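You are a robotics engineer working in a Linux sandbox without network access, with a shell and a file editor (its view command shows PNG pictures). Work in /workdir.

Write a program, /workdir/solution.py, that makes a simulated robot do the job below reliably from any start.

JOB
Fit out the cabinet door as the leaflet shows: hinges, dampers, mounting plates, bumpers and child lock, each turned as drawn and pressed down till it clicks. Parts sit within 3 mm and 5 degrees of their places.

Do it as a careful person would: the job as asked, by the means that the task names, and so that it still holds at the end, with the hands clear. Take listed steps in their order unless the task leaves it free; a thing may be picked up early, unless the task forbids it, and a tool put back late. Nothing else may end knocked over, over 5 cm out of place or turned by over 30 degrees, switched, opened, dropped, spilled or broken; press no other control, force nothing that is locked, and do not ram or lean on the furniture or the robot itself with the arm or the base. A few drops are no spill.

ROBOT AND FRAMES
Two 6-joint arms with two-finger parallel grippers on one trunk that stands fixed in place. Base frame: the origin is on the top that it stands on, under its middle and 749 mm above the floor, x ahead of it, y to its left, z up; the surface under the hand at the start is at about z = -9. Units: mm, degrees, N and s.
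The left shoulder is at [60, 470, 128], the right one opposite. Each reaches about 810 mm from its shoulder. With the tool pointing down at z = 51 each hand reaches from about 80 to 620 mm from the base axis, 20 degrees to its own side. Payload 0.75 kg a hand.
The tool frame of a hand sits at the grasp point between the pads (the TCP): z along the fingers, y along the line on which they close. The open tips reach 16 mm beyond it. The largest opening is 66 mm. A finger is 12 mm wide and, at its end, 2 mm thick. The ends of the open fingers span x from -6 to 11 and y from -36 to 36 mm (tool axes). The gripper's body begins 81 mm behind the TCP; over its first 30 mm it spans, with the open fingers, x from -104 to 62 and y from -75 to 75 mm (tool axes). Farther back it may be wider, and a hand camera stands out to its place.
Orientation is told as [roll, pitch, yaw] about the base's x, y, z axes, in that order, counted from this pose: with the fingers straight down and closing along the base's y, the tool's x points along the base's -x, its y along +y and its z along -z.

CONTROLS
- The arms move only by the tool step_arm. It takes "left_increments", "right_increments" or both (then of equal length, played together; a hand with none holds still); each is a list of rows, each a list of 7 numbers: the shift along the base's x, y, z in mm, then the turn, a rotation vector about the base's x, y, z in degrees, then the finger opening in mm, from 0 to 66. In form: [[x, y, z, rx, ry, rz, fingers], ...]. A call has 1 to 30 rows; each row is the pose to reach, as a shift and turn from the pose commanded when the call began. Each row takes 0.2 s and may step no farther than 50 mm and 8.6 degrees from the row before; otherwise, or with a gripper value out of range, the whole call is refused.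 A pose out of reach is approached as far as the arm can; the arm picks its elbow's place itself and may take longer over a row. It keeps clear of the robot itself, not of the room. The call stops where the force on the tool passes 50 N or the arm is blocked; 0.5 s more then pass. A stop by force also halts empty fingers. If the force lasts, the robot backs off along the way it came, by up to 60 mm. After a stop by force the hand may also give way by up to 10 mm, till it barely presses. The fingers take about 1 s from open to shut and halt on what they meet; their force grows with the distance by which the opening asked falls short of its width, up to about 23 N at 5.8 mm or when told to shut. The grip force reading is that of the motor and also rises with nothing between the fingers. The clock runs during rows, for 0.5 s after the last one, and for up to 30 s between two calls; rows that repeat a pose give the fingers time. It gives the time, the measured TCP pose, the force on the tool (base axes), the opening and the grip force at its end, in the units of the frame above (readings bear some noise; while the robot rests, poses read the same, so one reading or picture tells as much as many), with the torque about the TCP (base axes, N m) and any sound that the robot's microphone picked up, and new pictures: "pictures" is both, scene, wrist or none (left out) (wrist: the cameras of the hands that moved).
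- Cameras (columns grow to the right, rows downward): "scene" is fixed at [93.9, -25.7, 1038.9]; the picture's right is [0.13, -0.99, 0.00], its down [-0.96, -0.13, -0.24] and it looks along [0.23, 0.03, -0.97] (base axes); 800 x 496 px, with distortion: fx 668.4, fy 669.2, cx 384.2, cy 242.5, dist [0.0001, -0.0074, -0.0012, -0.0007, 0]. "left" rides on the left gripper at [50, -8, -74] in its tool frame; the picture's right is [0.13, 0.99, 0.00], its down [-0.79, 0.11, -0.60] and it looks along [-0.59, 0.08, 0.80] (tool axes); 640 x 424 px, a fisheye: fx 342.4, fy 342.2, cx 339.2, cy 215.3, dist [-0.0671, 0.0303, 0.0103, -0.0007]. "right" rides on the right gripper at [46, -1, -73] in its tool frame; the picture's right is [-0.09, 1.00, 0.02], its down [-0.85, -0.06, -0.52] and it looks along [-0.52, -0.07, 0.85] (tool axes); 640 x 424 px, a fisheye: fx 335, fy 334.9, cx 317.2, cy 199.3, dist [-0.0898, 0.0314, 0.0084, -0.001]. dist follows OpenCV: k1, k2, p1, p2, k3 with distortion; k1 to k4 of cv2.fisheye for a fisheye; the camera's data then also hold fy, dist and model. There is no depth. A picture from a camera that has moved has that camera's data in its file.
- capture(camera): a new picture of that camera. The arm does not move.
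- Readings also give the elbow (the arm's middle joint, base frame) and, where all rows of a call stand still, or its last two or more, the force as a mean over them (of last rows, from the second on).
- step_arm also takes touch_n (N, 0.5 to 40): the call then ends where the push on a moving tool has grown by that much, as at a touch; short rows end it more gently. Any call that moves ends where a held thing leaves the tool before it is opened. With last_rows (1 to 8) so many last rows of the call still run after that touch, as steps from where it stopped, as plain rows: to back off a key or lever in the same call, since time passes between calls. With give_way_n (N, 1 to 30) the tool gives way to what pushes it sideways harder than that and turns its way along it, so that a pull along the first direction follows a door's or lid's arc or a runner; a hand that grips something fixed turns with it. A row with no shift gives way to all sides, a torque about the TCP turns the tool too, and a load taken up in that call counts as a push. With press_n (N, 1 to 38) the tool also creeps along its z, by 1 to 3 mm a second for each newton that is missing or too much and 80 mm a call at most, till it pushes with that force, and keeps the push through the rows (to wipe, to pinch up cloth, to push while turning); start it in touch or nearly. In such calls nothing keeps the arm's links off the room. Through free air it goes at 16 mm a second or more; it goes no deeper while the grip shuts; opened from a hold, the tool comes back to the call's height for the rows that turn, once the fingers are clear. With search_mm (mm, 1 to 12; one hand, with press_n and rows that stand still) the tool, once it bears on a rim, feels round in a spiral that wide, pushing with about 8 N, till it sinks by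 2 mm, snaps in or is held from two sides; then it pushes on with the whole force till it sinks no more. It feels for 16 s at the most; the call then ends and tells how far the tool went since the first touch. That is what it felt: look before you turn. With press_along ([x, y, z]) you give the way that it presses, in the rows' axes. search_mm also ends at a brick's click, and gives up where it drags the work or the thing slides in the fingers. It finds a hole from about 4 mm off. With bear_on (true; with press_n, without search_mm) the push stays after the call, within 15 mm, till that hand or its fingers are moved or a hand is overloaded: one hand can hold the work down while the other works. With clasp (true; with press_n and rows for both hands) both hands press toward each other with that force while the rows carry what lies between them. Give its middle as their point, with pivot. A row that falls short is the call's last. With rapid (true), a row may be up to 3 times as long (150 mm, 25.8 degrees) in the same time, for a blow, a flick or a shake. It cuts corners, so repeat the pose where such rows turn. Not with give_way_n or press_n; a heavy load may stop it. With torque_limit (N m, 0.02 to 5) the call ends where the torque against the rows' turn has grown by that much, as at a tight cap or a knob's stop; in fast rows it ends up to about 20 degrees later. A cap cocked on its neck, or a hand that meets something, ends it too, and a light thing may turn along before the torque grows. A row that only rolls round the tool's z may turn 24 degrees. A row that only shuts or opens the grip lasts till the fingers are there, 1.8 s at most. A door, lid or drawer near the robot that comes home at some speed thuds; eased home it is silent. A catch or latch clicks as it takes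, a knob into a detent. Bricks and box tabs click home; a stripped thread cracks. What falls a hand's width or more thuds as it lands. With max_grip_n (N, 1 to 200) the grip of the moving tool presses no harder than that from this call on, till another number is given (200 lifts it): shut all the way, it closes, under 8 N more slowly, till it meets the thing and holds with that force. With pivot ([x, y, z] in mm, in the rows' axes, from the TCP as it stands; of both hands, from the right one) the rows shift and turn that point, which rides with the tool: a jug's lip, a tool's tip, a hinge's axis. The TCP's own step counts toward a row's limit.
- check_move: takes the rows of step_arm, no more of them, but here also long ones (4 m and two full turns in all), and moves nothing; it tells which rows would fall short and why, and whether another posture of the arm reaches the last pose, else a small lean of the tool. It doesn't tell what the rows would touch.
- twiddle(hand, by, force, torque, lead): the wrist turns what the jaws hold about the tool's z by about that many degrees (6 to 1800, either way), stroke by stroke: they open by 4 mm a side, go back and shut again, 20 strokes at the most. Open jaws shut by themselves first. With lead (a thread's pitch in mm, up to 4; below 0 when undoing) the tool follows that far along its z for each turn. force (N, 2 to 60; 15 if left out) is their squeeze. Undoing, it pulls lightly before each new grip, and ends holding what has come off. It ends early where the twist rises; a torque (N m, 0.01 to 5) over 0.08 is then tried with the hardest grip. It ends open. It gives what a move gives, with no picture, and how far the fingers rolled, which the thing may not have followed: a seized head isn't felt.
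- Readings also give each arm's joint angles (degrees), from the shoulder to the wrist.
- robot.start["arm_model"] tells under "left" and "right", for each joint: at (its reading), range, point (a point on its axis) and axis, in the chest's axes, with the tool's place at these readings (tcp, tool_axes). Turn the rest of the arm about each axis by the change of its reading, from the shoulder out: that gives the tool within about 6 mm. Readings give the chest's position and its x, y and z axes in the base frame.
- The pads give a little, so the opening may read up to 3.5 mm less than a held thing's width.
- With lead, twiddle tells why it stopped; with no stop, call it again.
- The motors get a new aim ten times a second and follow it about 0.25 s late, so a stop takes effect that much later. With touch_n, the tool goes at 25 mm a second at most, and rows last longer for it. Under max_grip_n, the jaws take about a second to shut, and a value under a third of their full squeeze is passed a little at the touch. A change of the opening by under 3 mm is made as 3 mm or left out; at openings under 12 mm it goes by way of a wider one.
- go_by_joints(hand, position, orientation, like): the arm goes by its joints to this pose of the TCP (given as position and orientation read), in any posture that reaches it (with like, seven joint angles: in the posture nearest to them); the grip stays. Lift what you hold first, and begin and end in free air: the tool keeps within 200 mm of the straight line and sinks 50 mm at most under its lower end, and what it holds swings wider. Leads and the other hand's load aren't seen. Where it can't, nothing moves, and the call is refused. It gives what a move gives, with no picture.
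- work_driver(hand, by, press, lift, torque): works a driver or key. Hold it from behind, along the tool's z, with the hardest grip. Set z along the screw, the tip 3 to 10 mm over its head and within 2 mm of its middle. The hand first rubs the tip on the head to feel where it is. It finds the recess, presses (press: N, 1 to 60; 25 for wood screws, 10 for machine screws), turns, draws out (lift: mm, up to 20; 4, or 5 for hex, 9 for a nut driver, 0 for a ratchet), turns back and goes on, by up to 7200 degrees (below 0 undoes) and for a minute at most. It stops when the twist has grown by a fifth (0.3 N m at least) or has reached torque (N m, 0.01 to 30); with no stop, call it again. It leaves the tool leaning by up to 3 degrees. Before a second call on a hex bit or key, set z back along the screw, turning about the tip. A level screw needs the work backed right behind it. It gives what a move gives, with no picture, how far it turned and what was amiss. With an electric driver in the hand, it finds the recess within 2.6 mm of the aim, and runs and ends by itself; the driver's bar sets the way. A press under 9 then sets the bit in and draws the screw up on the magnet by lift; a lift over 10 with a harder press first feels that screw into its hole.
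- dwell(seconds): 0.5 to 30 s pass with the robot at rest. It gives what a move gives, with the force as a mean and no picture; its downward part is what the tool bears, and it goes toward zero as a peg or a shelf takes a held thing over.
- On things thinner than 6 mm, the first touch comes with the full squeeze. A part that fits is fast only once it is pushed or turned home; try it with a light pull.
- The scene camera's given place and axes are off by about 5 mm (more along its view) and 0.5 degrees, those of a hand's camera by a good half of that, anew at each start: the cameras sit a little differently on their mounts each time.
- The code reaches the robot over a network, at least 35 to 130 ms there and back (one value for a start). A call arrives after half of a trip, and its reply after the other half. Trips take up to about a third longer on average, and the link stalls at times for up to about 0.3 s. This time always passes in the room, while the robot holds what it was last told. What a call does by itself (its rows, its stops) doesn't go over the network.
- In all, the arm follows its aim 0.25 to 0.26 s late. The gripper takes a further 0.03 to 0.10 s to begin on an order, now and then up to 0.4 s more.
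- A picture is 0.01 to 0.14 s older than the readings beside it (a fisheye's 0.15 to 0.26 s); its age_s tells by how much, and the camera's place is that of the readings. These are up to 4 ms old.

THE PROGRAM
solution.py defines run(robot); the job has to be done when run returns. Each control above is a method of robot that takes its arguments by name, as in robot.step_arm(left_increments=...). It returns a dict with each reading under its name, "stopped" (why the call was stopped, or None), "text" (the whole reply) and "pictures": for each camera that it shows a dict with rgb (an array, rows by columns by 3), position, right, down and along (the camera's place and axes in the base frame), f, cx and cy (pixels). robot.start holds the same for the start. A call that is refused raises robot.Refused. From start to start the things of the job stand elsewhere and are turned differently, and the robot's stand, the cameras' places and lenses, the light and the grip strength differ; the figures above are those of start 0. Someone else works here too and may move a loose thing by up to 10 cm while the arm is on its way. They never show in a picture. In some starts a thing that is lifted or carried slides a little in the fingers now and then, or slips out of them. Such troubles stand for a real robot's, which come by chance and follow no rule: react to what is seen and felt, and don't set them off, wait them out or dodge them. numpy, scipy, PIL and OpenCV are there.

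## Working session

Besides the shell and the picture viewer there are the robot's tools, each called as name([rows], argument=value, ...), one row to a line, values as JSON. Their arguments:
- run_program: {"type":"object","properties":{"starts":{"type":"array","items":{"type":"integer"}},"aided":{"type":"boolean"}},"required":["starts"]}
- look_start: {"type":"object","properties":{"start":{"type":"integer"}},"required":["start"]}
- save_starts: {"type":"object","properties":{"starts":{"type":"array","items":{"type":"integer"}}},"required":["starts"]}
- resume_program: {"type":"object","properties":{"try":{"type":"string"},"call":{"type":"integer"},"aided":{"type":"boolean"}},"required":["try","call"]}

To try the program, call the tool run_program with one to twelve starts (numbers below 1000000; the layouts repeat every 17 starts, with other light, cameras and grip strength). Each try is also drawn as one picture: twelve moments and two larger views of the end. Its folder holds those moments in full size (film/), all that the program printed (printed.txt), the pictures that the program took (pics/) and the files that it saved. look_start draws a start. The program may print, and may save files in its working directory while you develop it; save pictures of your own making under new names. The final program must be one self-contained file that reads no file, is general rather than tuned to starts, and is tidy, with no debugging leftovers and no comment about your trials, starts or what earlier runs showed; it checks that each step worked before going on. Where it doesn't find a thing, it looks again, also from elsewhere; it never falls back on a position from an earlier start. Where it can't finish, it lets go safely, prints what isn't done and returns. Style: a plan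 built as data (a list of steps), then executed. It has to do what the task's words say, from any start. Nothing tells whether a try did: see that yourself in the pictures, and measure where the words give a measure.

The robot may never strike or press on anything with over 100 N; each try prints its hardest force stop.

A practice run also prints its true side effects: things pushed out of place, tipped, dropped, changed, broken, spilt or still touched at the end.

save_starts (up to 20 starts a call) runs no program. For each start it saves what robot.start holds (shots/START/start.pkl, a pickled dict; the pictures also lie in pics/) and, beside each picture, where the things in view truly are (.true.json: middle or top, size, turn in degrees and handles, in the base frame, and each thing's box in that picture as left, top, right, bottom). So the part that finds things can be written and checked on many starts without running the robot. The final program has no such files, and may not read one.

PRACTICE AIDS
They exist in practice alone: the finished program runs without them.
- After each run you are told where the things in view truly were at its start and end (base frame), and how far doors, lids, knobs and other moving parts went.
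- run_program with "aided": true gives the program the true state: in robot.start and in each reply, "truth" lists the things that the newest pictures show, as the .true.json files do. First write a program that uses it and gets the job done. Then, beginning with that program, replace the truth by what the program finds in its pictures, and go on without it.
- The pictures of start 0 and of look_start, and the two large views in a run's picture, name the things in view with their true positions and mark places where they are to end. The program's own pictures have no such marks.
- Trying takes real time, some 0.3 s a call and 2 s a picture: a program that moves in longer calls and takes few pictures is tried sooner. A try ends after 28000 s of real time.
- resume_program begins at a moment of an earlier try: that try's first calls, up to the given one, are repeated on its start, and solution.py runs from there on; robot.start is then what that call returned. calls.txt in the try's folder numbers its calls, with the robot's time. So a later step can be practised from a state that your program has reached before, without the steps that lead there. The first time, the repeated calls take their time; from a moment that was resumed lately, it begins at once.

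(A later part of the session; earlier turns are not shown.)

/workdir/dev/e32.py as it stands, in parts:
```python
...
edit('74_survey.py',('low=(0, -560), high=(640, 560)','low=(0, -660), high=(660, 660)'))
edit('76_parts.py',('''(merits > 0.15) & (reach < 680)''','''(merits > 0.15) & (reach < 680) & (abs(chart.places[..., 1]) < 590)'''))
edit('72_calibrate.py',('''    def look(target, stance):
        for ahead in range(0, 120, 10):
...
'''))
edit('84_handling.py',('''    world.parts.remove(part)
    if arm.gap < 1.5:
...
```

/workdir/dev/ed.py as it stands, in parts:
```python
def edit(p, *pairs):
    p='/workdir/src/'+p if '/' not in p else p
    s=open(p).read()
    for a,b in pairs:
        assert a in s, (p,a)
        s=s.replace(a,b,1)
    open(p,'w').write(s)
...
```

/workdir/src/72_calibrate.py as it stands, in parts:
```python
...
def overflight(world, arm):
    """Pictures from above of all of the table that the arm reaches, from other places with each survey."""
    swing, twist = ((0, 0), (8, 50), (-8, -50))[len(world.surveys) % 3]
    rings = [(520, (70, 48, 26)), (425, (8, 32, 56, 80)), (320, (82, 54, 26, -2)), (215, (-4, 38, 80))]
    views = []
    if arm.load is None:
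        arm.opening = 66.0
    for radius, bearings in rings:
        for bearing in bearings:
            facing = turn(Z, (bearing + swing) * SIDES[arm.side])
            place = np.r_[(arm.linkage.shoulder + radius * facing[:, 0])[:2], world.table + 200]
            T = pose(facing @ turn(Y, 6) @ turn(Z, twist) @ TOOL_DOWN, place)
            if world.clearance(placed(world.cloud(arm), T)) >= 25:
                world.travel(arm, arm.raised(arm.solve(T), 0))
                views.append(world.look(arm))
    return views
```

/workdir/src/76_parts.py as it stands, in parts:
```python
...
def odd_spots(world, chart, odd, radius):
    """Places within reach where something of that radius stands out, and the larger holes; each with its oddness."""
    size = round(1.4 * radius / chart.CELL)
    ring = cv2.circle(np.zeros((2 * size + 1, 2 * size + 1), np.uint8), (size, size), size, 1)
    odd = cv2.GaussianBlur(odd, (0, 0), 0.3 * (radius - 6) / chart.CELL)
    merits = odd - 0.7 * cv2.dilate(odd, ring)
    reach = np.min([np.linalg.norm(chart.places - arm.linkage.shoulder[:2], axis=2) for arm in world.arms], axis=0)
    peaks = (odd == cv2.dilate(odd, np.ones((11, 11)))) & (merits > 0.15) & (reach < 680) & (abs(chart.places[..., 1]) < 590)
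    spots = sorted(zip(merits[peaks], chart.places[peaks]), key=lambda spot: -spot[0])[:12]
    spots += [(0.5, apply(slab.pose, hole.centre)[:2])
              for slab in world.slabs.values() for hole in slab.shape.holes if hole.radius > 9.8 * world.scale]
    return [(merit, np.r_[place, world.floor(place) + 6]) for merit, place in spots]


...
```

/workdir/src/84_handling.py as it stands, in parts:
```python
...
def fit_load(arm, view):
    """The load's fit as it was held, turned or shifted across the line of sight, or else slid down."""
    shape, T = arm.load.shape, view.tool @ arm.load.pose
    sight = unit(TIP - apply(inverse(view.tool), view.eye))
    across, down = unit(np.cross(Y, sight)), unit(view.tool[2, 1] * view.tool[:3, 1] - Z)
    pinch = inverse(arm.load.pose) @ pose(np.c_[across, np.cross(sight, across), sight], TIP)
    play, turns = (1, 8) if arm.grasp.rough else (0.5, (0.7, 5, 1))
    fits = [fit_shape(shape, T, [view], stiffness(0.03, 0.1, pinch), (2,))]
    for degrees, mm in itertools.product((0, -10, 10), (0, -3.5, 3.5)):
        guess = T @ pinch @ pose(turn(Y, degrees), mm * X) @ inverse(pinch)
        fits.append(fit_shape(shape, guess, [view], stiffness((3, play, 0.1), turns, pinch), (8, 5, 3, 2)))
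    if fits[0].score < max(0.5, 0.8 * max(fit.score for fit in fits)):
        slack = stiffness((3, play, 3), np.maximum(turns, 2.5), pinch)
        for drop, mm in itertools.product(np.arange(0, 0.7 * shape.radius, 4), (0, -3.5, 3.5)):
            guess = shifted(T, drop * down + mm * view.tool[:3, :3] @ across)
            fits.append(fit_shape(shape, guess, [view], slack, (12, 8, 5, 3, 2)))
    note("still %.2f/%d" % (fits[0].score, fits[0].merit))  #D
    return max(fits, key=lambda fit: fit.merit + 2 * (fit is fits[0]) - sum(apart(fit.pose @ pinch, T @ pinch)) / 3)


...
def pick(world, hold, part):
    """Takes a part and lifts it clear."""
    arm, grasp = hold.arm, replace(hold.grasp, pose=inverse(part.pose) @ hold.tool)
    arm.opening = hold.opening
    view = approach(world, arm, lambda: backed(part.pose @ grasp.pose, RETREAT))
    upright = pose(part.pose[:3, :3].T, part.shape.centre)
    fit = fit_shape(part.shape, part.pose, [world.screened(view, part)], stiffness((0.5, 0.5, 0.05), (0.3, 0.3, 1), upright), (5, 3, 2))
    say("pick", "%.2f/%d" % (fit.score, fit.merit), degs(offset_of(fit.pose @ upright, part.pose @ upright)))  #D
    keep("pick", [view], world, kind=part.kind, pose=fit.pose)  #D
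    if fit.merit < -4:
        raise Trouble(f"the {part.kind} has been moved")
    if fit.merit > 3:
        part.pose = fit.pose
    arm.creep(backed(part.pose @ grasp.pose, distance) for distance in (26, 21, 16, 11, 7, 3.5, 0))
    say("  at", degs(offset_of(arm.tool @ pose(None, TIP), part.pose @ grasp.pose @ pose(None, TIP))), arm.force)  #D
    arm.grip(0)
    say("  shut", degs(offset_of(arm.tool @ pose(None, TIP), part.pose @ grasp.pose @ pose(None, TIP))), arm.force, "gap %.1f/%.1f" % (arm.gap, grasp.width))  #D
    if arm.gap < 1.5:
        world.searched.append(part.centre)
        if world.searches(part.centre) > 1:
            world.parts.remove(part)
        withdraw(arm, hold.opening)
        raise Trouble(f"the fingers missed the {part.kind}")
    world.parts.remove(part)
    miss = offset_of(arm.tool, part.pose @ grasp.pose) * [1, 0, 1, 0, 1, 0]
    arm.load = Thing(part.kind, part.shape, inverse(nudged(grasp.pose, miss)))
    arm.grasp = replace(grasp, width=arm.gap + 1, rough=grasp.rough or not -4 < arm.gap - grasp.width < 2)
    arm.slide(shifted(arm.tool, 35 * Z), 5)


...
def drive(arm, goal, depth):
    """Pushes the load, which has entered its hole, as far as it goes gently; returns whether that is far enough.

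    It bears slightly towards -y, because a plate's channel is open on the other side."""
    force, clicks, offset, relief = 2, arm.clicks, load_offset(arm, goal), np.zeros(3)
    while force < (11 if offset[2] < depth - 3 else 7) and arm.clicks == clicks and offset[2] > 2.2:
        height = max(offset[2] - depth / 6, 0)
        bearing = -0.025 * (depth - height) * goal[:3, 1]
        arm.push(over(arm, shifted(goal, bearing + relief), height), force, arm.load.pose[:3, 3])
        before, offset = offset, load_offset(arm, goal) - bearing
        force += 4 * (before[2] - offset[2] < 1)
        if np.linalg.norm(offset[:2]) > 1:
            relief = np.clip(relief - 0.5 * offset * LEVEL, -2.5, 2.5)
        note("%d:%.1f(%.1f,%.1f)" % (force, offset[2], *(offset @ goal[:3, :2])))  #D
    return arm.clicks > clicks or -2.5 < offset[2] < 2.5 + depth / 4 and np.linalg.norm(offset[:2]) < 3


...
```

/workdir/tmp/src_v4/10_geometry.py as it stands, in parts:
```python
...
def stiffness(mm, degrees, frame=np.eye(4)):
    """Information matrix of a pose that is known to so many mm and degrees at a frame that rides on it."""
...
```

```bash
cd /workdir && cat src/80_planner.py src/60_arm.py
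```

```text
# ---------------------------------------------------------------- choosing grasps and places to set parts down

@dataclass
class Handling:
    """How a kind of part is handled, in its own frame and at nominal size."""
    depth: float        # how far it sinks into its seat
    top: tuple          # where it is pressed home
    aside: tuple        # a shift by which it comes down on the rim of its hole
    pinches: list       # closing axis, a point, how far the fingertips reach past it, width and cost
    stands: list        # upward direction and cost on a level face


HANDLING = {
    "hinge": Handling(11, (0, 9, 66), (3.5, 0, 0),
                      [(X, (0, 11, 46), 1, 17.8, 0), (X, (0, 11, 30), 1, 17.8, 0.2), (Y, (0, 12.65, 48), 1, 19.3, 4)],
                      [(Z, 0), ((0, 0.94, -0.33), 0.5), ((0, -0.98, 0.19), 0.5)]),
    "damper": Handling(7.4, (0, 0, 19.2), (0, -7, 0),
                       [(X, (0, 0, 9), 1, 23.8, 0), (Y, (0, 1.78, 13), 1, 21.45, 2), (Z, (0, 2, 5.9), 1, 26.6, 1)],
                       [(Z, 0.7), (Y, 0), ((0, -0.95, 0.3), 0), (-Y, 0.5), (X, 0), (-X, 0), (-Z, 0)]),
    "plate": Handling(44.3, (0, 0, 52), (3.5, 0, 0),
                      [(Y, (0, 0, 46), 1, 7.4, 0), (X, (0, 0, 46), 1, 10.7, 0.3),
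                       (X, (0, 0, 14), 1, 10.7, 1), (X, (0, 5, 32.2), 3.5, 49.6, 2)],
                      [(Y, 2), ((0, -0.79, -0.61), 2), ((0, -0.91, 0.41), 2), (Z, 5)]),
    "bumper": Handling(8, (0, 0, 9), (3.5, 0, 0),
                       [(X, (0, 0, 4.5), 1, 13.8, 0), (X, (0, 0, 2.5), 1, 13.8, 0.5),
                        (X, (0, 0, -4.5), 1, 4.9, 2), (Z, (0, 0, 0.5), 1, 17, 4)],
                       [(Y, 1), (-Z, 0), (Z, 20)]),
    "lock": Handling(10, (0, 0, 40), (3.5, 0, 0),
                     [(X, (0, 0, 8), 1, 46, 0), (Y, (0, 0, 7), 1, 26, 0)],
                     [(Y, 0), (-Y, 0), (X, 1.5), (-X, 1.5), (Z, 5)]),
}
PLAYS = {7.0: 0.0, 4.5: 0.3, 2.5: 1.0}  # room on each side of a part between the open fingers, and its cost
RETREAT = 32.0


@dataclass(eq=False)
class Grasp:
    pose: np.ndarray    # the tool in the part's frame
    width: float
    cost: float = 0.0
    rough: bool = False     # good enough to carry the part, but not to fit it


@dataclass(eq=False)
class Place:
    """A pose for a part; in a hole of a slab it has a depth."""
    pose: np.ndarray
    cost: float = 0.0
    depth: float = 0.0
    slab: Thing = None
    final: bool = False

    @property
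    def release(self):
        """The pose from which the part finds the rest of the way by itself."""
        return shifted(self.pose, (self.depth > 0) * (1 + self.depth / 7) * Z)

    def tracker(self):
        """A function that gives the pose, wherever its slab is seen later on."""
        if self.slab is None:
            return lambda: self.pose
        relative = inverse(self.slab.pose) @ self.pose
        return lambda: self.slab.pose @ relative


@dataclass
class Hold:
    """The hand of an arm on a part at one place."""
    arm: Arm
    grasp: Grasp
    place: Place
    opening: float
    cost: float

    @property
    def tool(self):
        return self.place.release @ self.grasp.pose


def backed(T, distance):
    return T @ pose(None, -distance * Z)


@functools.cache
def grasps(kind, scale):
    """The ways to pinch a part without touching it elsewhere."""
    cloud, result = nominal_shape(kind).cloud[:, :3] * scale, []
    for axis, point, reach, width, cost in HANDLING[kind].pinches:
        for closing, degrees in itertools.product((axis, -axis), range(0, 360, 10)):
            along = turn(axis, degrees) @ np.roll(axis, 1)
            T = pose(np.c_[np.cross(closing, along), closing, along], np.multiply(point, scale) + reach * along) @ pose(None, -TIP)
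            swept = np.vstack([apply(inverse(backed(T, distance)), cloud) for distance in range(0, 30, 3)])
            if finger_screen(round(width * scale + 4)).distance(swept).min() > 1:
                result.append(Grasp(T, width * scale, cost))
    return result


def rough_grasps(world, part):
    """For many attitudes of the hand, the pinch with the most room that holds a part just as it lies."""
    steps = np.arange(-part.shape.radius - 6, part.shape.radius + 6, 1.25)
    plane = np.dstack(np.meshgrid(steps, steps)) @ [X, Z]
    tips = hand_cloud(0)[hand_cloud(0)[:, 2] > -20] - np.r_[TIP, 0]
    result = []
    for yaw, roll, pitch in itertools.product(range(0, 360, 15), (-22, 0, 22), (-20, 0, 20)):
        T = inverse(part.pose) @ pose(turn(Z, yaw) @ turn(X, roll) @ turn(Y, pitch) @ TOOL_DOWN, part.centre)
        sides = [1e5 - part.shape.cast(eye, unit(apply(T, plane).reshape(-1, 3) - eye))[0] for eye in apply(T, [1e5 * Y, -1e5 * Y])]
        sides = np.maximum(sides, -99).reshape(2, *plane.shape[:2])
        front, back, thickness = (cv2.dilate(layer, np.ones((16, 7)), anchor=(3, 15)) for layer in (*sides, sum(sides)))
        width = front + back
        slope, skew = width - cv2.erode(width, np.ones((3, 3))), 1 - thickness / width
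        costs = 2 + 1.5 * slope + 15 * skew + np.linalg.norm(plane, axis=2) / 20
        cells = np.flatnonzero((width > 4) & (width < 54) & (slope < 1.6) & (skew < 0.2))
        options = []
        for cell in cells[::1 + len(cells) // 20]:
            middle = plane.reshape(-1, 3)[cell] + (front - back).flat[cell] / 2 * Y
            options.append(Grasp(T @ pose(None, middle - TIP), width.flat[cell], costs.flat[cell], True))
        if options:
            clouds = [placed(tips + np.sign(tips[:, 1:2]) * [0, g.width / 2 + 2.5, 0, 0], part.pose @ g.pose @ pose(None, TIP))
                      for g in options]
            room, play = (thing.gaps(np.vstack(clouds)).reshape(len(options), -1).min(1) for thing in (world, part))
            for option, mm in zip(options, play):
                option.cost += 2 * max(2 - mm, 0) ** 2
            result.append(options[np.argmin(tightness(room) + [g.cost for g in options])])
    return result


def variants(kind, place):
    """The place in all the turns that look the same."""
    turns = range(0, 360, 15) if kind == "bumper" else [0]
    return [replace(place, pose=place.pose @ pose(turn(Z, degrees))) for degrees in turns]


def free_spots(world):
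    """Level, empty spots on the slabs and on the table between them and the arms, each with its free radius."""
    chart = Chart((90, -540), (560, 540))
    heights = world.floor(chart.places)
    feet = [apply(slab.pose, slab.shape.corners) for slab in world.slabs.values()] + [arm.linkage.shoulder for arm in world.arms]
    bounds = ConvexHull(np.vstack(feet)[:, :2]).equations
    free = (chart.places @ bounds[:, :2].T + bounds[:, 2]).max(2) < 30
    free &= cv2.morphologyEx(heights, cv2.MORPH_GRADIENT, np.ones((3, 3))) < 0.5
    free &= (chart.places[..., 0] > 180) | (abs(chart.places[..., 1]) < 350)
    for thing in world.things:
        free &= ~chart.over(thing, 6) | (thing in world.slabs.values())
        for hole in thing.shape.holes:
            free &= np.linalg.norm(chart.places - apply(thing.pose, hole.centre)[:2], axis=2) > hole.radius - 5
    room = cv2.distanceTransform(np.pad(free, 1).astype(np.uint8), cv2.DIST_L2, 5)[1:-1, 1:-1] * chart.CELL
    merits, spots = np.minimum(room, 55) - np.linalg.norm(chart.places - world.door.centre[:2], axis=2) / 100, []
    while len(spots) < 16 and merits.max() > 22:
        cell = np.unravel_index(merits.argmax(), merits.shape)
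        spots.append((np.r_[chart.places[cell], heights[cell]], room[cell]))
        merits[np.linalg.norm(chart.places - chart.places[cell], axis=2) < 95] = 0
    return spots


def resting_places(world, kind, stands):
    """Where a part can be set down to be taken anew: on a free spot, or in its holder on a board."""
    shape, handling, places = world.shapes[kind], HANDLING[kind], []
    for (spot, room), (up, cost), yaw in itertools.product(free_spots(world), stands, range(0, 360, 30)):
        if room > shape.radius + 5:
            rotation = turn(Z, yaw) @ resting(up)
            T = pose(rotation, np.r_[(spot - rotation @ shape.centre)[:2], spot[2] - (shape.corners @ rotation[2]).min()])
            places.append(Place(T, cost + 20 / (room - shape.radius) + abs(spot[1]) / 500))
    for board in world.slabs.values():
        for T in HOLDERS.get((board.kind, kind), []):
            T = board.pose @ pose(T[:3, :3], T[:3, 3] * world.scale)
            if all(part.gaps(placed(shape.cloud, T)).min() > 8 for part in world.parts):
                places += variants(kind, Place(T, 3, min(handling.depth, 12) * world.scale, board))
    return places


def posture_cost(arm, tools, depths):
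    """The cost of each of these tool poses by its tilt and by how near to its limits the arm comes on the way."""
    lifted = tools + (depths + 20)[:, None, None] * np.outer(np.eye(4)[2], np.eye(4)[3])
    margin = np.min([arm.linkage.margin(arm.solve(T)) for T in (tools, lifted, backed(tools, RETREAT))], axis=0)
    sight = unit(TIP - arm.calibration.mounts[arm.side][:3, 3])
    tilt, slant = (np.arccos(np.clip(-tools[:, 2, :3] @ way, -1, 1)) for way in (Z, sight))
    costs = 1.2 * tilt ** 2 + np.where(depths > 0, 1, 0.3) * (slant ** 2 + 2 * tilt ** 12) + 4 / (2 + abs(margin))
    return np.where(margin > 0.5, costs, np.inf)


def tightness(clearance):
    """The cost of passing a thing so closely."""
    return np.where(clearance > -1.2, np.maximum(2 - clearance / 2, 0) ** 2, np.inf)


def hand_room(world, gap, tools):
    """The least distance between the things and the hand at these poses."""
    least = world.clearance(np.vstack([placed(hand_cloud(round(gap)), T) for T in tools]))
    points = np.vstack([apply(thing.pose, thing.shape.cloud[:, :3]) for thing in world.things])
    points = np.vstack([apply(inverse(T), points) for T in tools])
    points = points[np.linalg.norm(points + 15 * Z, axis=1) < 45 + gap / 2]
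    return min([least, *finger_screen(round(gap)).distance(points)])


def rate(world, arm, grasp, place):
    """A hold's cost: the open hand comes and goes along its fingers, the shut one straight up and down."""
    T = place.release @ grasp.pose
    shut = hand_room(world, grasp.width, [shifted(T, height * Z) for height in (8, 20, 40, 70)])
    way = [T, backed(T, RETREAT / 2), *(shifted(backed(T, RETREAT), height * Z) for height in (0, 25, 55))]
    best = Hold(arm, grasp, place, 66, np.inf)
    for play, cost in PLAYS.items() if grasp.width else [(0, 0)]:
        if cost + tightness(shut) < best.cost:
            opening = min(grasp.width + 2 * play, 66)
            cost += tightness(min(shut, hand_room(world, opening, way)))
            best = min(best, Hold(arm, grasp, place, opening, cost), key=lambda hold: hold.cost)
    best.cost += 0.7 * sum(np.less(apart(T, failed), (15, 14)).all() for failed in world.failures) ** 2
    best.cost += grasp.cost / 2 + posture_cost(arm, T[None], np.array([place.depth]))[0]
    return best


def hopeful_costs(world, places, hands):
    """The least that each hand, an arm and a grasp, can cost at each place."""
    poses, depths = np.array([place.release for place in places]), np.array([place.depth for place in places])
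    floors = np.where([place.cost > 0 for place in places], world.floor(poses[:, :3, 3]), world.table)
    costs = np.full((len(places), len(hands)), np.inf)
    for column, (arm, grasp) in enumerate(hands):
        tools = poses @ grasp.pose
        rows, cloud = np.flatnonzero((tools[:, 2, 2] < -0.45) & ~(grasp.rough & (depths > 0))), hand_cloud(round(grasp.width + 5))
        if len(rows):
            lowest = (tools[rows, 2, :3] @ cloud[:, :3].T - cloud[:, 3]).min(1) + tools[rows, 2, 3]
            costs[rows, column] = posture_cost(arm, tools[rows], depths[rows]) + tightness(lowest - floors[rows]) + grasp.cost / 2
    return costs


def cheapest_moves(costs, tolls, starts, ends):
    """The cheapest chain of moves (row, column, row) from a start to an end; each stop on the way has a toll."""
    to_go = np.where(ends, 0, np.inf)
    for _ in range(7):
        onward = (costs + to_go[:, None]).min(0)
        to_go = np.where(ends, 0, (costs + onward).min(1) + tolls)
    row = (costs[:starts] + onward).min(1).argmin()
    moves = []
    while not ends[row] and (costs[row] + onward).min() < np.inf:
        column = (costs[row] + onward).argmin()
        moves.append((row, column, row := (costs[:, column] + to_go).argmin()))
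    return moves


def plan_moves(world, part, seat, extra=(), holder=None):
    """The moves, each a hold to take the part and one to set it down, that bring a part to its seat."""
    hands = [(arm, grasp) for arm in world.arms for grasp in (*grasps(part.kind, world.scale), *extra)]
    starts = variants(part.kind, Place(part.pose))
    places = starts + variants(part.kind, seat) + resting_places(world, part.kind, HANDLING[part.kind].stands)
    if holder:
        hands.append((holder, replace(holder.grasp, pose=inverse(part.pose))))
    costs, holds = hopeful_costs(world, places, hands), {}
    if holder:
        costs[:len(starts)] = np.inf
        costs[0, -1], holds[0, len(hands) - 1] = 0, None
    tolls = np.array([3 + place.cost if place.cost else np.inf for place in places])
    ends = np.array([place.final for place in places])
    while moves := cheapest_moves(costs, tolls, len(starts), ends):
        unrated = {(row, column) for start, column, end in moves for row in (start, end)} - set(holds)
        if not unrated:
            break
        for row, column in unrated:
            holds[row, column] = rate(world, *hands[column], places[row])
            costs[row, column] = holds[row, column].cost
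    return [(holds[start, column], holds[end, column]) for start, column, end in moves]


def plan_pick(world, part, seat):
    """The hold to take a part with, on its way to a seat."""
    with world.without(part):
        moves = plan_moves(world, part, seat)
        if not moves or moves[0][0].cost > 4:
            moves = plan_moves(world, part, seat, rough_grasps(world, part))
    if not moves:
        raise Trouble(f"there is no way to bring the {part.kind} to its seat")
    say("plan", describe(moves))  #D
    return moves[0][0]


def plan_release(world, arm, seat):
    """The hold to set an arm's load down with: in its seat, on the way there, or else as it hangs."""
    if moves := plan_moves(world, arm.load, seat, holder=arm):
        say("release", describe(moves))  #D
        return moves[0][1]
    grasp = replace(arm.grasp, pose=inverse(arm.load.pose), rough=True)
    stands = HANDLING[arm.load.kind].stands + [((arm.tool @ arm.load.pose)[2, :3], 25), (-grasp.pose[:3, 2], 30)]
    places = resting_places(world, arm.load.kind, stands)
    costs = hopeful_costs(world, places, [(arm, grasp)])[:, 0] + [place.cost for place in places]
    holds = (rate(world, arm, grasp, places[row]) for row in np.argsort(costs) if costs[row] < np.inf)
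    if hold := next((hold for hold in holds if hold.cost < np.inf), None):
        say("release anywhere", show(hold))  #D
        return hold
    raise Trouble(f"there is no place for the {arm.load.kind}")


def plan_press(world, part, seat):
    """The hold that sets the edge of the shut fingertips level on the top of a part."""
    top, holds = apply(seat.pose, np.multiply(HANDLING[part.kind].top, world.scale)), []
    with world.without(part):
        for arm, lean, swing, spin in itertools.product(world.arms, (0, 10, 20, 30, 38), range(-90, 91, 30), (-90, 90)):
            x, y, _ = top - arm.linkage.shoulder
            rotation = turn(Z, np.degrees(np.arctan2(y, x)) + swing) @ turn(Y, -lean) @ turn(Z, spin) @ TOOL_DOWN
            edge = TIP - 1.7 * np.sign(rotation[2, 1].round(3)) * Y
            T = pose(rotation, top - rotation @ edge)
            if arm.linkage.margin(arm.solve(T)) > 0:
                holds.append(rate(world, arm, Grasp(inverse(seat.pose) @ T, 0, lean / 15), replace(seat, depth=0)))
    best = min(holds, key=lambda hold: hold.cost, default=None)
    if best is None or best.cost == np.inf:
        raise Trouble(f"the {part.kind} is out of reach")
    return best


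# ---------------------------------------------------------------- moving an arm

class Trouble(Exception):
    """A step did not go as planned."""


class Arm:
    """One arm, moved by its true pose; its soft joints are led by their sag and friction."""

    GAINS = np.radians([43, 265, 227, 78, 37, 10.4]) * 1000      # N mm per degree

    def __init__(self, robot, side):
        self.robot, self.side, self.calibration = robot, side, None
        self.linkage = Linkage(side)
        self.reply = robot.start
        self.aim = self.goal = read_tool(robot.start, side)
        self.opening = 66.0
        self.load, self.grasp = None, None
        self.halted, self.clicks, self.pops = False, 0, []
        self.ways = np.ones(6)
        self.learnt = {1: np.zeros(6), -1: np.zeros(6)}

    @property
    def joints(self):
        return self.linkage.joints(read_tool(self.reply, self.side))

    @property
    def tool(self):
        return self.pose_at(self.joints)

    @property
    def gap(self):
        return self.reply[self.side + "_finger_gap"]

    @property
    def force(self):
        return np.array(self.reply[self.side + "_wrist_force"])

    def solve(self, T):
        return self.calibration.joints(self.side, T)

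    def pose_at(self, q):
        return self.calibration.tool(self.side, q)

    def raised(self, q, height):
        """The posture with the tool that much higher, drawn in where the arm is too short for it."""
        T = shifted(self.linkage.tool(q), height * Z)
        return np.clip(self.linkage.joints(T, self.linkage.SPAN), self.linkage.LOW, self.linkage.HIGH)

    def anchor(self):
        """Makes the commanded pose known, by commanding one outright just above the present one."""
        self.aim = self.goal = self.linkage.tool(self.raised(self.joints, 12))
        orientation = Rotation.from_matrix(self.aim[:3, :3] @ TOOL_DOWN).as_euler("xyz", degrees=True)
        self.reply = self.robot.go_by_joints(hand=self.side, position=self.aim[:3, 3].tolist(),
                                             orientation=orientation.tolist(),
                                             like=self.reply[self.side + "_joint angles"])
        self.halted = False

    def halt(self, reason):
        """Gives up a move, after which the commanded pose is no longer known."""
        self.aim, self.halted = read_tool(self.reply, self.side), True
        raise Trouble(f"the {self.side} arm stopped: {reason}")

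    def check_arrival(self, mm):
        note("m%.0f" % apart(self.goal, read_tool(self.reply, self.side))[0]) if apart(self.goal, read_tool(self.reply, self.side))[0] > 0.6 * mm else 0  #D
        if np.greater(apart(self.goal, read_tool(self.reply, self.side)), (mm, 5)).any():
            self.halt("it does not get where it should")

    def take(self, reply):
        """Takes over a call's readings; counts the clicks of parts going home and notes where one came out."""
        self.reply = reply
        heard = " ".join(line for line in reply["text"].splitlines() if line.startswith("heard"))
        self.clicks += "snap" in heard
        self.pops += [apply(self.tool, TIP)] * ("pop" in heard)

    def settle(self):
        """Lets the arm's swinging die down."""
        for _ in range(5):
            before = self.tool
            self.take(self.robot.dwell(seconds=0.5))
            if apart(before, self.tool)[0] < 0.6:
                return

    def lead(self, q, ways):
        """Degrees by which each joint's command has to lead it while it moves that way."""
        T, points, axes = self.linkage.chain(q)
        weights = [(1, 8, points[1:3].mean(0)), (2, 10, points[2:4].mean(0)), (4, 8, apply(T, -110 * Z))]
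        load = sum((np.arange(6) <= last) * weight * (np.cross(centre - points, -Z) * axes).sum(1) / 1000
                   for last, weight, centre in weights)
        sag = load * [0, 0.145, 0.145, 0.65, 0.55, 0]
        friction = abs(load) * [0, 0.065, 0.05, 0, 0, 0] + [0.24, 0.2, 0.17, 0.06, 0.08, 0.2]
        return ways * friction - sag + np.where(ways > 0, self.learnt[1], self.learnt[-1])

    def send(self, aims):
        """Commands a row for each of these joint aims."""
        for first in range(0, len(aims), 25):
            batch = [self.linkage.tool(q) for q in aims[first:first + 25]]
            rows = [np.r_[T[:3, 3] - self.aim[:3, 3], np.degrees(rotvec(T[:3, :3] @ self.aim[:3, :3].T)),
                          self.opening].tolist() for T in batch]
            try:
                self.take(self.robot.step_arm(**{self.side + "_increments": rows}))
            except self.robot.Refused as refusal:
                self.halt(refusal)
            self.aim = batch[-1]
            if self.reply["stopped"]:
                self.halt(self.reply["stopped"])

    def between(self, start, end, mm=40, degrees=7):
        """Evenly spaced postures after start, up to end, in steps that a row may take."""
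        for count in itertools.count(1):
            steps = np.linspace(start, np.clip(end, self.linkage.LOW - 6, self.linkage.HIGH + 6), count + 1)
            poses = [self.linkage.tool(q) for q in steps]
            if all(np.less(apart(a, b), (mm, degrees)).all() for a, b in zip(poses, poses[1:])):
                return list(steps[1:])

    def follow(self, postures, mm=40, learn=False):
        """Moves through these postures; what it misses the last one by can improve the lead."""
        aims, before = [self.linkage.joints(self.aim)], self.joints
        for q in postures:
            moving = abs(q - before) > 0.03
            self.ways = np.where(moving, np.sign(q - before), self.ways)
            aims += self.between(aims[-1], q + self.lead(q, self.ways), mm)
            before = q
        self.goal = self.linkage.tool(before)
        self.send(aims[1:] + aims[-1:] * learn)
        self.check_arrival(10 if learn else 30)
        for way, learnt in self.learnt.items():
            learnt += (learn & moving & (self.ways == way)) * 0.4 * np.clip(before - self.joints, -0.4, 0.4)

    def slide(self, T, mm=12):
        """Moves the tool along a straight line."""
        start, step = self.tool, offset_of(T, self.tool)
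        count = 1 + int(np.linalg.norm(step[:3]) / mm)
        self.follow([self.solve(nudged(start, step * (i + 1) / count)) for i in range(count)], 25)

    def creep(self, tools):
        """Moves through poses a few millimetres apart, getting more exact with each."""
        for T in tools:
            self.follow([self.solve(T)], 10, learn=True)

    def push(self, T, force=0.0, point=TIP):
        """Comes down to a pose, where a point of the tool is to push down with that force."""
        q = self.solve(T)
        rate = self.solve(shifted(T, -Z)) - q
        self.ways = np.where(abs(rate) > 0.02, np.sign(rate), self.ways)
        strain = np.degrees(-force * self.linkage.jacobian(q, point)[2]) / self.GAINS
        self.send(self.between(self.linkage.joints(self.aim), q + self.lead(q, self.ways) + strain, 3))

    def grip(self, opening):
        self.opening = float(np.clip(opening, 0, 66))
        self.send([self.linkage.joints(self.aim)] * 3)
```

```bash
cd /workdir && grep -n -B3 -A3 "(4\.[0-9]\|,4\.[0-9]" runs/023_start156/log.txt | cut -c1-330 | head -60; cat exp/debug.py
```

```text
122-1211  763 load 0.62/20  gap 10.0 {d 0.86/44 0.3 l 0.82/55 0.1 still 0.62/20}
123-1219  771   gauge [0.1 1.9 0.1] sight -1.00 [ 5.5 14.5  2.6] 
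124-1228  779   tap [0. 0.] [ 0.2 -0.1 -3.2] [ 0.  -0.1  0.2] [ 4.3 14.8  1.7] 
125:1239  786   down [-1.2 -0.7  3.1] [ 2.2  7.4 12.9] clicks 0 {2:34.2(-0.2,-0.5) 2:19.5(-1.0,-3.0) 2:6.1(-0.9,-0.8) 2:3.4(-0.7,4.5) 6:3.3(-0.6,4.7) 10:3.6(-1.4,1.7) 14:3.1(-1.3,0.4)}
126-1272  805 examine [226. 164.  66.] plate 4 1 0.63/82/96 up [ 0.  -0.8 -0.6] off [   8.    11.5  -11.3 -119.2  -51.4   26.4] {d 0.77/363 2.4 r 0.71/31 1.0 l 0.67/132 1.0}
127-1272  805 plan L11 (233,166)up+0-1-1 t16v o7 c0.7 > (288,24)up+0-1+0 t44^ o7 c1.2 | L11 t35v o7 c1.3 > SEAT t30^ o7 c0.8 
128-1284  812 pick 0.68/29 [-0.1  0.3  0.  -0.3  0.4 -0.6] {d 0.72/65 0.4 l 0.86/47 0.2 d 0.70/41 0.7 l 0.83/37 0.7}


import pickle, time, os
np.set_printoptions(precision=1, suppress=True, linewidth=200)
DBG = dict(n=0, notes=[], k=0, robot=None, world=None)
class Spy:
    def __init__(s, robot):
        s.r = robot; s.start = s.last = robot.start; s.Refused = robot.Refused; s.n = 0; s.truth = []
    def __getattr__(s, k):
        def f(**kw):
            r = getattr(s.r, k)(**kw); s.n += 1
            if 't' in r: s.last = r
            if r.get('truth'): s.truth = r['truth']
            for l in r['text'].splitlines():
                if l.startswith('heard'): note('<' + l + '>')
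            return r
        return f
def spy(robot):
    DBG['robot'] = Spy(robot); return DBG['robot']
def note(s): DBG['notes'].append(s)
def say(*a):
    r = DBG['robot']
    print('%4d %4d' % (r.last['t'], r.n) if r else '', *a, '{' + ' '.join(DBG['notes']) + '}' if DBG['notes'] else '', flush=True, file=LOG() if r else None); DBG['notes'].clear()
    DBG['n'] += a[0] == 'TROUBLE'
    if r and (r.last['t'] > 3600 or DBG['n'] > 9): print('ABORT', flush=True); os._exit(0)
@functools.cache
def LOG(): return open('log.txt', 'w')
def troubled(e):
    import traceback
    say('TROUBLE', e if isinstance(e, Trouble) else traceback.format_exc())
def degs(o): return np.r_[o[:3], np.degrees(o[3:])]
def show(h):
    T = h.place.pose @ h.grasp.pose
    return '%s t%d%s o%.0f c%.1f' % ('SEAT' if h.place.final else 'HOLDER' if h.place.depth else '(%d,%d)up%s' % (*h.place.pose[:2, 3], ''.join('%+d' % round(x) for x in h.place.pose[2, :3])), angle(T[:3, 2], -Z), '^' if T[2, 0] > .1 else 'v' if T[2, 0] < -.1 else '', (h.opening - h.grasp.width) / 2, h.cost)
def describe(M):
    return ' | '.join('%s%.0f %s > %s' % (b.arm.side[0].upper() + '~' * b.grasp.rough, b.grasp.width, '' if a is None else show(a) if i == 0 else show(a).split(' ', 1)[1], show(b)) for i, (a, b) in enumerate(M))
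def pack(v):
    return dict(png=cv2.imencode('.jpg', v.rgb, [cv2.IMWRITE_JPEG_QUALITY, 97, cv2.IMWRITE_JPEG_SAMPLING_FACTOR, 0x111111])[1], f=v.focal[0], fy=v.focal[1], cx=v.middle[0], cy=v.middle[1], dist=v.distortion[3::-1], side=v.side, joints=v.joints, gap=v.gap)
def world_state(w):
    c = w.calibration
    return dict(v={k: getattr(c, k) for k in ('blocks', 'values', 'expected', 'spreads', 'mounts')}, scale=w.scale, slabs={n: (t.kind, t.pose) for n, t in w.slabs.items()}, parts=[(p.kind, p.pose, p.clicked) for p in w.parts],
                leaf=[(t.shape.solids[0].points, t.pose) for t in w.fixtures if t.kind == 'leaflet'], loads=[a.load and (a.load.kind, a.load.pose, vars(a.grasp)) for a in w.arms])
def world_restore(w, S):
    vars(w.calibration).update(copy.deepcopy(S['v'])); w.scale = S['scale']; w.shapes = {k: nominal_shape(k).scaled(w.scale) for k in MODELS}
    w.slabs = {n: Thing(k, w.shapes[k], T) for n, (k, T) in S['slabs'].items()}; w.parts = [Thing(k, w.shapes[k], T, c) for k, T, c in S['parts']]
    w.fixtures += [Thing('leaflet', Shape([Solid(P, 'white')], spacing=500), T) for P, T in S['leaf']]
    for a, l in zip(w.arms, S['loads']):
        if l: a.load = Thing(l[0], w.shapes[l[0]], l[1]); a.grasp = Grasp(**l[2]); a.opening = 0.
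def keep(tag, views, world, **kw):
    r = DBG['robot']
    if not r: return
    DBG['world'] = world = world or DBG['world']
    start = {**r.start, 'pictures': {k: {**p, 'rgb': None} for k, p in r.start['pictures'].items()}}
    pickle.dump(dict(views=[pack(v) for v in views], world=world_state(world), truth=r.truth, start=start, **kw), open('k%04d_%s.pkl' % (r.n, tag), 'wb'))
def start_key(start): return '/workdir/tmp/world_%d_%d_%d.pkl' % (start['left_position'][0] * 10, start['right_position'][2] * 10, start['pictures']['left']['f'] * 10)
def restore(w):
    DBG['world'] = w
    if not os.path.exists('/workdir/tmp/USE_CACHE') or not os.path.exists(start_key(w.robot.start)): return False
    world_restore(w, pickle.load(open(start_key(w.robot.start), 'rb')))
    for a in w.arms[::-1]: w.park(a)
    return True
def store(w):
    try: pickle.dump(world_state(w), open(start_key(w.robot.start), 'wb'))
    except OSError: pickle.dump(world_state(w), open(os.path.basename(start_key(w.robot.start)), 'wb'))
```

```bash
cd /workdir && grep -h " down " runs/023_start15[6789]/log.txt runs/023_start16[26]/log.txt | cut -c1-300 | head -80
```

```text
 374  229   down [-1.  -1.   1.9] [0.6 4.  3.7] clicks 0 {2:1.9(-1.0,-1.2)}
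 522  330   down [-1.5  1.2  1.7] [-2.3  2.2  1.3] clicks 0 {2:1.7(-1.3,1.4)}
 650  410   down [0.5 0.6 0.6] [ 0.  -6.2 11.4] clicks 0 
 727  458   down [-0.6 -0.5 -0.1] [ 1.1 -2.7 11.7] clicks 0 
 805  515   down [ 0.3 -0.7  1. ] [0.2 3.  1.8] clicks 0 {2:1.0(0.4,-0.5)}
 998  630   down [-0.6 -0.8 -2.2] [ 1.1 -3.1 11.5] clicks 0 
1090  690   down [ 0.3 -0.1  0.7] [2.3 4.  3.6] clicks 0 {2:0.7(0.1,-0.2)}
1239  786   down [-1.2 -0.7  3.1] [ 2.2  7.4 12.9] clicks 0 {2:34.2(-0.2,-0.5) 2:19.5(-1.0,-3.0) 2:6.1(-0.9,-0.8) 2:3.4(-0.7,4.5) 6:3.3(-0.6,4.7) 10:3.6(-1.4,1.7) 14:3.1(-1.3,0.4)}
1316  837   down [0.3 1.  0.4] [ 0.8 -1.7  8.2] clicks 0 
1405  901   down [ 1.1 -0.8  4.7] [-2.7  3.2 25.5] clicks 0 {2:29.8(0.7,-0.2) 2:18.8(0.4,-0.1) 2:8.8(0.5,0.1) 2:4.8(0.8,0.4) 6:4.7(0.9,0.5) 10:4.7(0.9,0.4) 14:4.7(0.9,0.4)}
1532  990   down [ 1.4 -0.8  1.2] [-0.7  2.2  7.9] clicks 0 {2:28.4(0.0,1.8) 2:17.7(0.1,2.1) 2:7.4(0.4,1.3) 2:1.2(1.1,0.3)}
1655 1067   down [ 0.2 -0.3 -0.1] [-3.  -1.9 10.3] clicks 0 
1763 1142   down [-0.1  0.3  1. ] [ 0.3 -1.7  3.5] clicks 0 {2:1.0(-0.1,-0.3)}
2095 1349   down [0.3 0.6 0. ] [ 1.5  5.5 10.5] clicks 0 
2195 1409   down [0.5 0.1 1.7] [0.8 1.  4.7] clicks 0 {2:1.7(-0.5,0.3)}
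2312 1487   down [ 0.9 -0.1  0. ] [-0.3  0.  13. ] clicks 0 
2396 1546   down [-0.9 -0.1  1. ] [ 1.1 -1.6  6. ] clicks 0 {2:2.8(-0.7,-0.5) 2:1.0(-0.7,-0.1)}
 361  232   down [0.  0.5 1.5] [1.9 0.1 4. ] clicks 0 {2:3.2(-0.5,0.3) 2:1.5(-0.4,0.2)}
 495  327   down [-0.1 -0.3  1.2] [-0.3 -1.3  5.6] clicks 0 {6:8.9(-0.4,0.7) 6:1.2(0.6,-0.6)}
 624  413   down [-0.5  0.   0.8] [ 1.6 -1.1  2. ] clicks 0 {2:0.8(0.1,-0.2)}
 745  494   down [-0.9  1.1  0.1] [ 2.6  3.1 11.6] clicks 0 
 818  542   down [ 0.7 -0.2 -0.3] [-1.4  1.4  6.9] clicks 0 
 901  599   down [0.4 0.2 1.8] [-0.2  1.1  1.8] clicks 0 
1031  695   down [-0.8  0.4  2.1] [ 1.6 -0.8  3.4] clicks 0 {2:31.1(-0.4,0.4) 2:21.1(-1.0,-0.2) 2:12.0(-0.1,-0.3) 2:2.1(-0.3,-0.1)}
1161  790   down [-1.6  0.6  1.5] [-3.5 -2.6  6.8] clicks 0 {2:24.0(0.0,-1.4) 2:13.8(-0.2,-0.7) 2:2.6(-0.3,-0.5) 2:1.5(-0.3,-0.6)}
1296  884   down [-0.3  0.   1.9] [ 1.8 -0.6  2. ] clicks 0 
1420  975   down [-0.3  0.   1.2] [0.7 2.6 3.7] clicks 0 {2:3.5(0.0,0.3) 2:1.2(0.1,0.1)}
1502 1036   down [-0.2 -0.4  1.4] [-2.8 -2.3  3.4] clicks 0 {2:2.8(0.1,-0.2) 2:1.4(0.2,0.0)}
 404  243   down [-0.8  1.5  1.2] [ 4.  -3.   3.8] clicks 0 {6:10.0(0.2,0.9) 6:1.2(-1.5,-1.2)}
 547  335   down [-0.5 -0.3  1.2] [2.7 5.5 7.2] clicks 0 {2:2.5(0.3,-0.1) 2:1.2(0.2,0.2)}
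 671  411   down [ 0.  -0.1 -1.6] [-2.2  2.4  7.8] clicks 0 
 741  460   down [1.2 0.4 0.4] [ 1.  -0.1  5.2] clicks 0 
 813  516   down [-0.5  0.   0.5] [-0.5  2.7  3.6] clicks 0 {2:0.5(-0.1,-0.1)}
 952  608   down [-0.  -0.3  1.5] [1.5 3.3 2.4] clicks 0 {2:1.5(0.2,-0.1)}
1100  706   down [-0.8  0.9  1.5] [ 3.8 -1.1 10.1] clicks 0 {2:34.7(-0.7,-0.2) 2:25.6(-1.1,-0.4) 2:16.2(-0.9,-0.3) 2:6.9(-0.7,-0.1) 2:1.5(-0.8,0.1)}
1395  942   down [ 1.5 -0.6  1.8] [3.1 2.9 6.8] clicks 0 {2:31.4(0.0,0.8) 2:20.9(0.1,1.1) 2:11.9(0.7,0.7) 2:4.0(0.8,1.1) 2:1.8(0.5,1.4)}
1457  990   down [ 0.9 -0.2 -0.3] [-0.7  0.1 10.5] clicks 0 
1543 1053   down [-0.1 -0.8  3.4] [-1.1 -1.  12.9] clicks 0 {2:34.0(0.4,0.5) 2:23.5(0.4,-0.6) 2:13.7(0.3,-0.1) 2:4.3(0.3,-0.1) 6:3.6(0.3,0.3) 10:3.4(0.2,0.4) 14:3.4(0.3,0.3)}
1678 1141   down [-0.4  0.8  1.1] [-0.2 -4.1  7.3] clicks 0 {2:1.1(0.6,-0.0)}
1944 1327   down [-0.4  0.7 -1.8] [ 2.6  6.6 10.9] clicks 0 
2065 1410   down [-1.   1.1  1.9] [ 0.9 -0.5  4.7] clicks 0 {2:3.1(0.5,1.2) 2:1.9(0.3,1.2)}
2188 1489   down [ 1.2  0.1 -0.5] [ 5.3  5.8 10.8] clicks 0 
2296 1563   down [0.1 0.8 2. ] [-4.   3.1  3.3] clicks 0 {2:2.0(-0.8,0.4)}
 386  250   down [-0.2  0.2 -0.2] [ 1.8 -2.9  8.4] clicks 1 {6:9.9(-0.2,0.4) 6:3.5(-0.3,-0.1) <heard: snap> 6:-0.2(-0.1,-0.3)}
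 573  395   down [-0.3 -0.1  1.2] [-3.5 -5.8  1.6] clicks 0 {2:1.2(0.2,-0.2)}
 694  476   down [ 0.7 -0.6  0.2] [-0.7 -0.8 11.4] clicks 0 
 761  524   down [ 0.1 -0.2  0.2] [0.6 0.1 6.7] clicks 0 
 849  596   down [-0.6  0.3  1.1] [1.2 1.9 0.8] clicks 0 {2:1.1(-0.2,-0.6)}
 983  693   down [ 1.3 -0.   1.6] [-1.5 -5.   2.3] clicks 0 {2:1.6(-0.1,0.8)}
1139  795   down [-1.   0.3  0.4] [ 3.4 -2.2  7.4] clicks 1 {2:31.1(-0.4,-1.3) 2:21.2(-0.3,-0.6) 2:11.9(-0.5,-0.2) 2:2.9(-0.2,-0.0) <heard: snap> 2:0.4(-0.3,-0.1)}
1248  884   down [-0.   1.6  0.1] [1.2 1.4 4.1] clicks 0 {2:5.8(-0.2,0.2) 2:2.7(-0.2,0.2) 2:0.1(-0.3,0.3)}
1339  951   down [-0.2 -1.   3.9] [ 5.5  6.9 15.1] clicks 0 {2:30.4(0.7,-0.2) 2:21.2(0.8,0.2) 2:12.6(0.8,0.4) 2:4.5(0.6,0.4) 6:3.7(0.5,0.9) 10:3.8(0.6,1.2) 14:3.9(0.8,1.3)}
1468 1027   down [0.6 0.3 1. ] [0.4 0.8 7.9] clicks 0 
1599 1120   down [-0.5  0.   2.2] [-1.9  0.9 14.8] clicks 0 {2:2.4(0.1,1.0) 6:2.3(0.1,1.0) 10:2.2(0.1,1.0)}
1711 1199   down [-0.2  0.1 -0.7] [-0.6 -1.1  8.1] clicks 0 
1790 1264   down [ 0.3 -0.   2.6] [-1.3 -6.7 15.8] clicks 0 {2:3.9(0.2,-0.3) 6:3.2(0.2,-0.1) 10:2.6(0.1,-0.3) 14:2.6(-0.1,-0.1)}
1908 1351   down [-0.2 -0.4  1.1] [-2.3 -5.2  3.9] clicks 0 {2:3.1(0.6,0.1) 2:1.1(0.6,-0.0)}
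 380  246   down [ 0.3 -0.3  1.3] [ 0.3 -0.5  3.9] clicks 0 {2:4.2(-0.2,-0.0) 2:1.3(0.3,0.4)}
 499  337   down [-0.1 -0.   1.4] [2.5 2.1 4.7] clicks 0 {2:4.7(0.0,-0.0) 2:2.4(-0.1,0.0) 2:1.4(0.1,0.2)}
 624  421   down [0.1 0.7 0.9] [-0.4  0.8  5.5] clicks 0 
 694  471   down [0.4 0.9 0.5] [-0.2  0.3  6. ] clicks 0 
 780  533   down [-0.4  0.5  1. ] [-1.9  1.6  1.1] clicks 0 {2:1.0(-0.4,-0.1)}
 889  612   down [-0.5  0.2  0.1] [-2.1 -4.6  4.6] clicks 0 
 967  662   down [ 0.5 -1.2  0.6] [ 4.8 -1.8  8.3] clicks 0 
1058  733   down [ 0.1 -0.5  1.6] [-4.  -3.3  1.9] clicks 0 
1182  828   down [-0.2  0.8  1.6] [ 1.5 -1.2  4.7] clicks 0 {2:28.9(-1.0,-1.1) 2:18.9(-0.6,0.2) 2:9.8(-0.8,0.6) 2:1.6(-0.7,0.6)}
1324  943   down [-0.  -0.3  2. ] [ 5.8  4.9 10. ] clicks 0 {2:34.8(0.1,0.4) 2:28.6(-0.1,0.6) 2:23.7(-0.0,1.0) 2:15.9(0.1,0.1) 2:11.2(0.2,1.1) 2:2.0(0.1,0.3)}
1472 1037   down [-0.9  0.2  1.2] [-2.7  3.7  7.3] clicks 0 {6:6.4(-0.1,-0.4) 6:1.2(0.3,-0.5)}
1609 1116   down [-0.4  0.7  0.8] [0.  0.1 4.7] clicks 0 
1709 1184   down [-0.1  0.6  1.5] [ 0.4 -0.1  4.4] clicks 0 {2:1.5(-0.3,0.1)}
1823 1262   down [-0.3  0.9 -0.4] [ 3.1  4.8 10.1] clicks 0 
1910 1324   down [0.3 0.7 2. ] [0.4 0.2 2.5] clicks 0 {2:4.0(-0.5,0.5) 2:2.0(-0.5,0.6)}
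 357  235   down [-0.1  0.2  1.1] [ 6.  -3.2  8.1] clicks 0 {2:1.1(-0.1,0.3)}
 492  326   down [-0.4 -0.8  1.7] [-3.  -4.9  1.4] clicks 0 
 630  413   down [0.5 0.5 0.3] [ 0.9 -2.9 12.5] clicks 0 
 698  462   down [-0.2 -0.1 -1.2] [-3.7  6.1  6.4] clicks 0 
 796  531   down [-0.5 -0.1  0.9] [-1.6 -0.6  3.3] clicks 0 {2:2.7(0.0,-0.0) 2:0.9(0.2,-0.1)}
 926  612   down [-0.7  0.6  0.4] [-2.6 -4.2  7.7] clicks 0 {m7}
1020  680   down [ 0.3 -0.2  0.5] [ 7.4 -9.7  6.7] clicks 0 
1155  779   down [-0.3  0.8  1.6] [ 0.8 -0.4  4.7] clicks 0 {2:30.0(-0.7,0.6) 2:19.5(-0.6,0.3) 2:9.8(-0.6,0.5) 2:1.6(-0.5,0.6)}
```

```bash
cd /workdir/dev && cat > e33.py <<'EOF'
from ed import *
edit('84_handling.py',
 ("slack = stiffness((3, play, 3), np.maximum(turns, 2.5), pinch)", "slack = stiffness((3, play, 3), turns, pinch)"),
 ("not -4 < arm.gap - grasp.width < 2)", "not -4 < arm.gap - grasp.width < 1.2)"),
 ("force, clicks, offset, relief = 2, arm.clicks", "force, clicks, offset, relief = 0, arm.clicks"),
 ("(11 if offset[2] < depth - 3 else 7)", "(11 if offset[2] < depth - 3 else 7.5)"),
 ("height = max(offset[2] - depth / 6, 0)", "height = max(offset[2] - min(depth / 5, 5), 1)"),
 ("force += 4 * (before[2] - offset[2] < 1)", "force += 3.5 * (before[2] - offset[2] < 1)"),
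)
edit('76_parts.py',
 ("(reach < 680) & (abs(chart.places[..., 1]) < 590)", "(reach < 680) & (abs(chart.places) < (645, 590)).all(2)"),
 ("key=lambda spot: -spot[0])[:12]", "key=lambda spot: -spot[0])[:16]"),
)
edit('72_calibrate.py',
 ("(425, (8, 32, 56, 80))", "(425, (-6, 16, 38, 59, 80))"),
 ("(215, (-4, 38, 80))", "(215, (-22, 12, 46, 80))"),
)
EOF
cat ed.py; python3 e33.py; grep -h " shut " ../runs/02[13]_start*/log.txt | sed 's/.*gap //' | awk -F'[/ ]' '{printf "%.1f/%s ", $1-$2, $2}' | tr ' ' '\n' | sort -n | tail -25 | tr '\n' ' '
```

```text
def edit(p, *pairs):
    p='/workdir/src/'+p if '/' not in p else p
    s=open(p).read()
    for a,b in pairs:
        assert a in s, (p,a)
        s=s.replace(a,b,1)
    open(p,'w').write(s)
def between(p, a, b, new):
    p='/workdir/src/'+p if '/' not in p else p
    s=open(p).read(); i=s.index(a); j=s.index(b,i) if b else len(s)
    open(p,'w').write(s[:i]+new+s[j:])
-0.4/19.0 -0.4/27.6 -0.4/28.5 -0.4/7.4 -0.4/7.4 -0.4/7.5 -0.4/7.5 -0.3/17.9 -0.3/17.9 -0.3/18.2 -0.2/17.9 -0.2/19.1 -0.2/19.1 -0.1/18.1 -0.1/18.1 -0.1/18.5 -0.1/19.0 -0.1/30.5 -0.1/7.9 -0.1/7.9 0.0/17.9 0.0/17.9 0.0/17.9 0.0/17.9 2.0/7.7 
```

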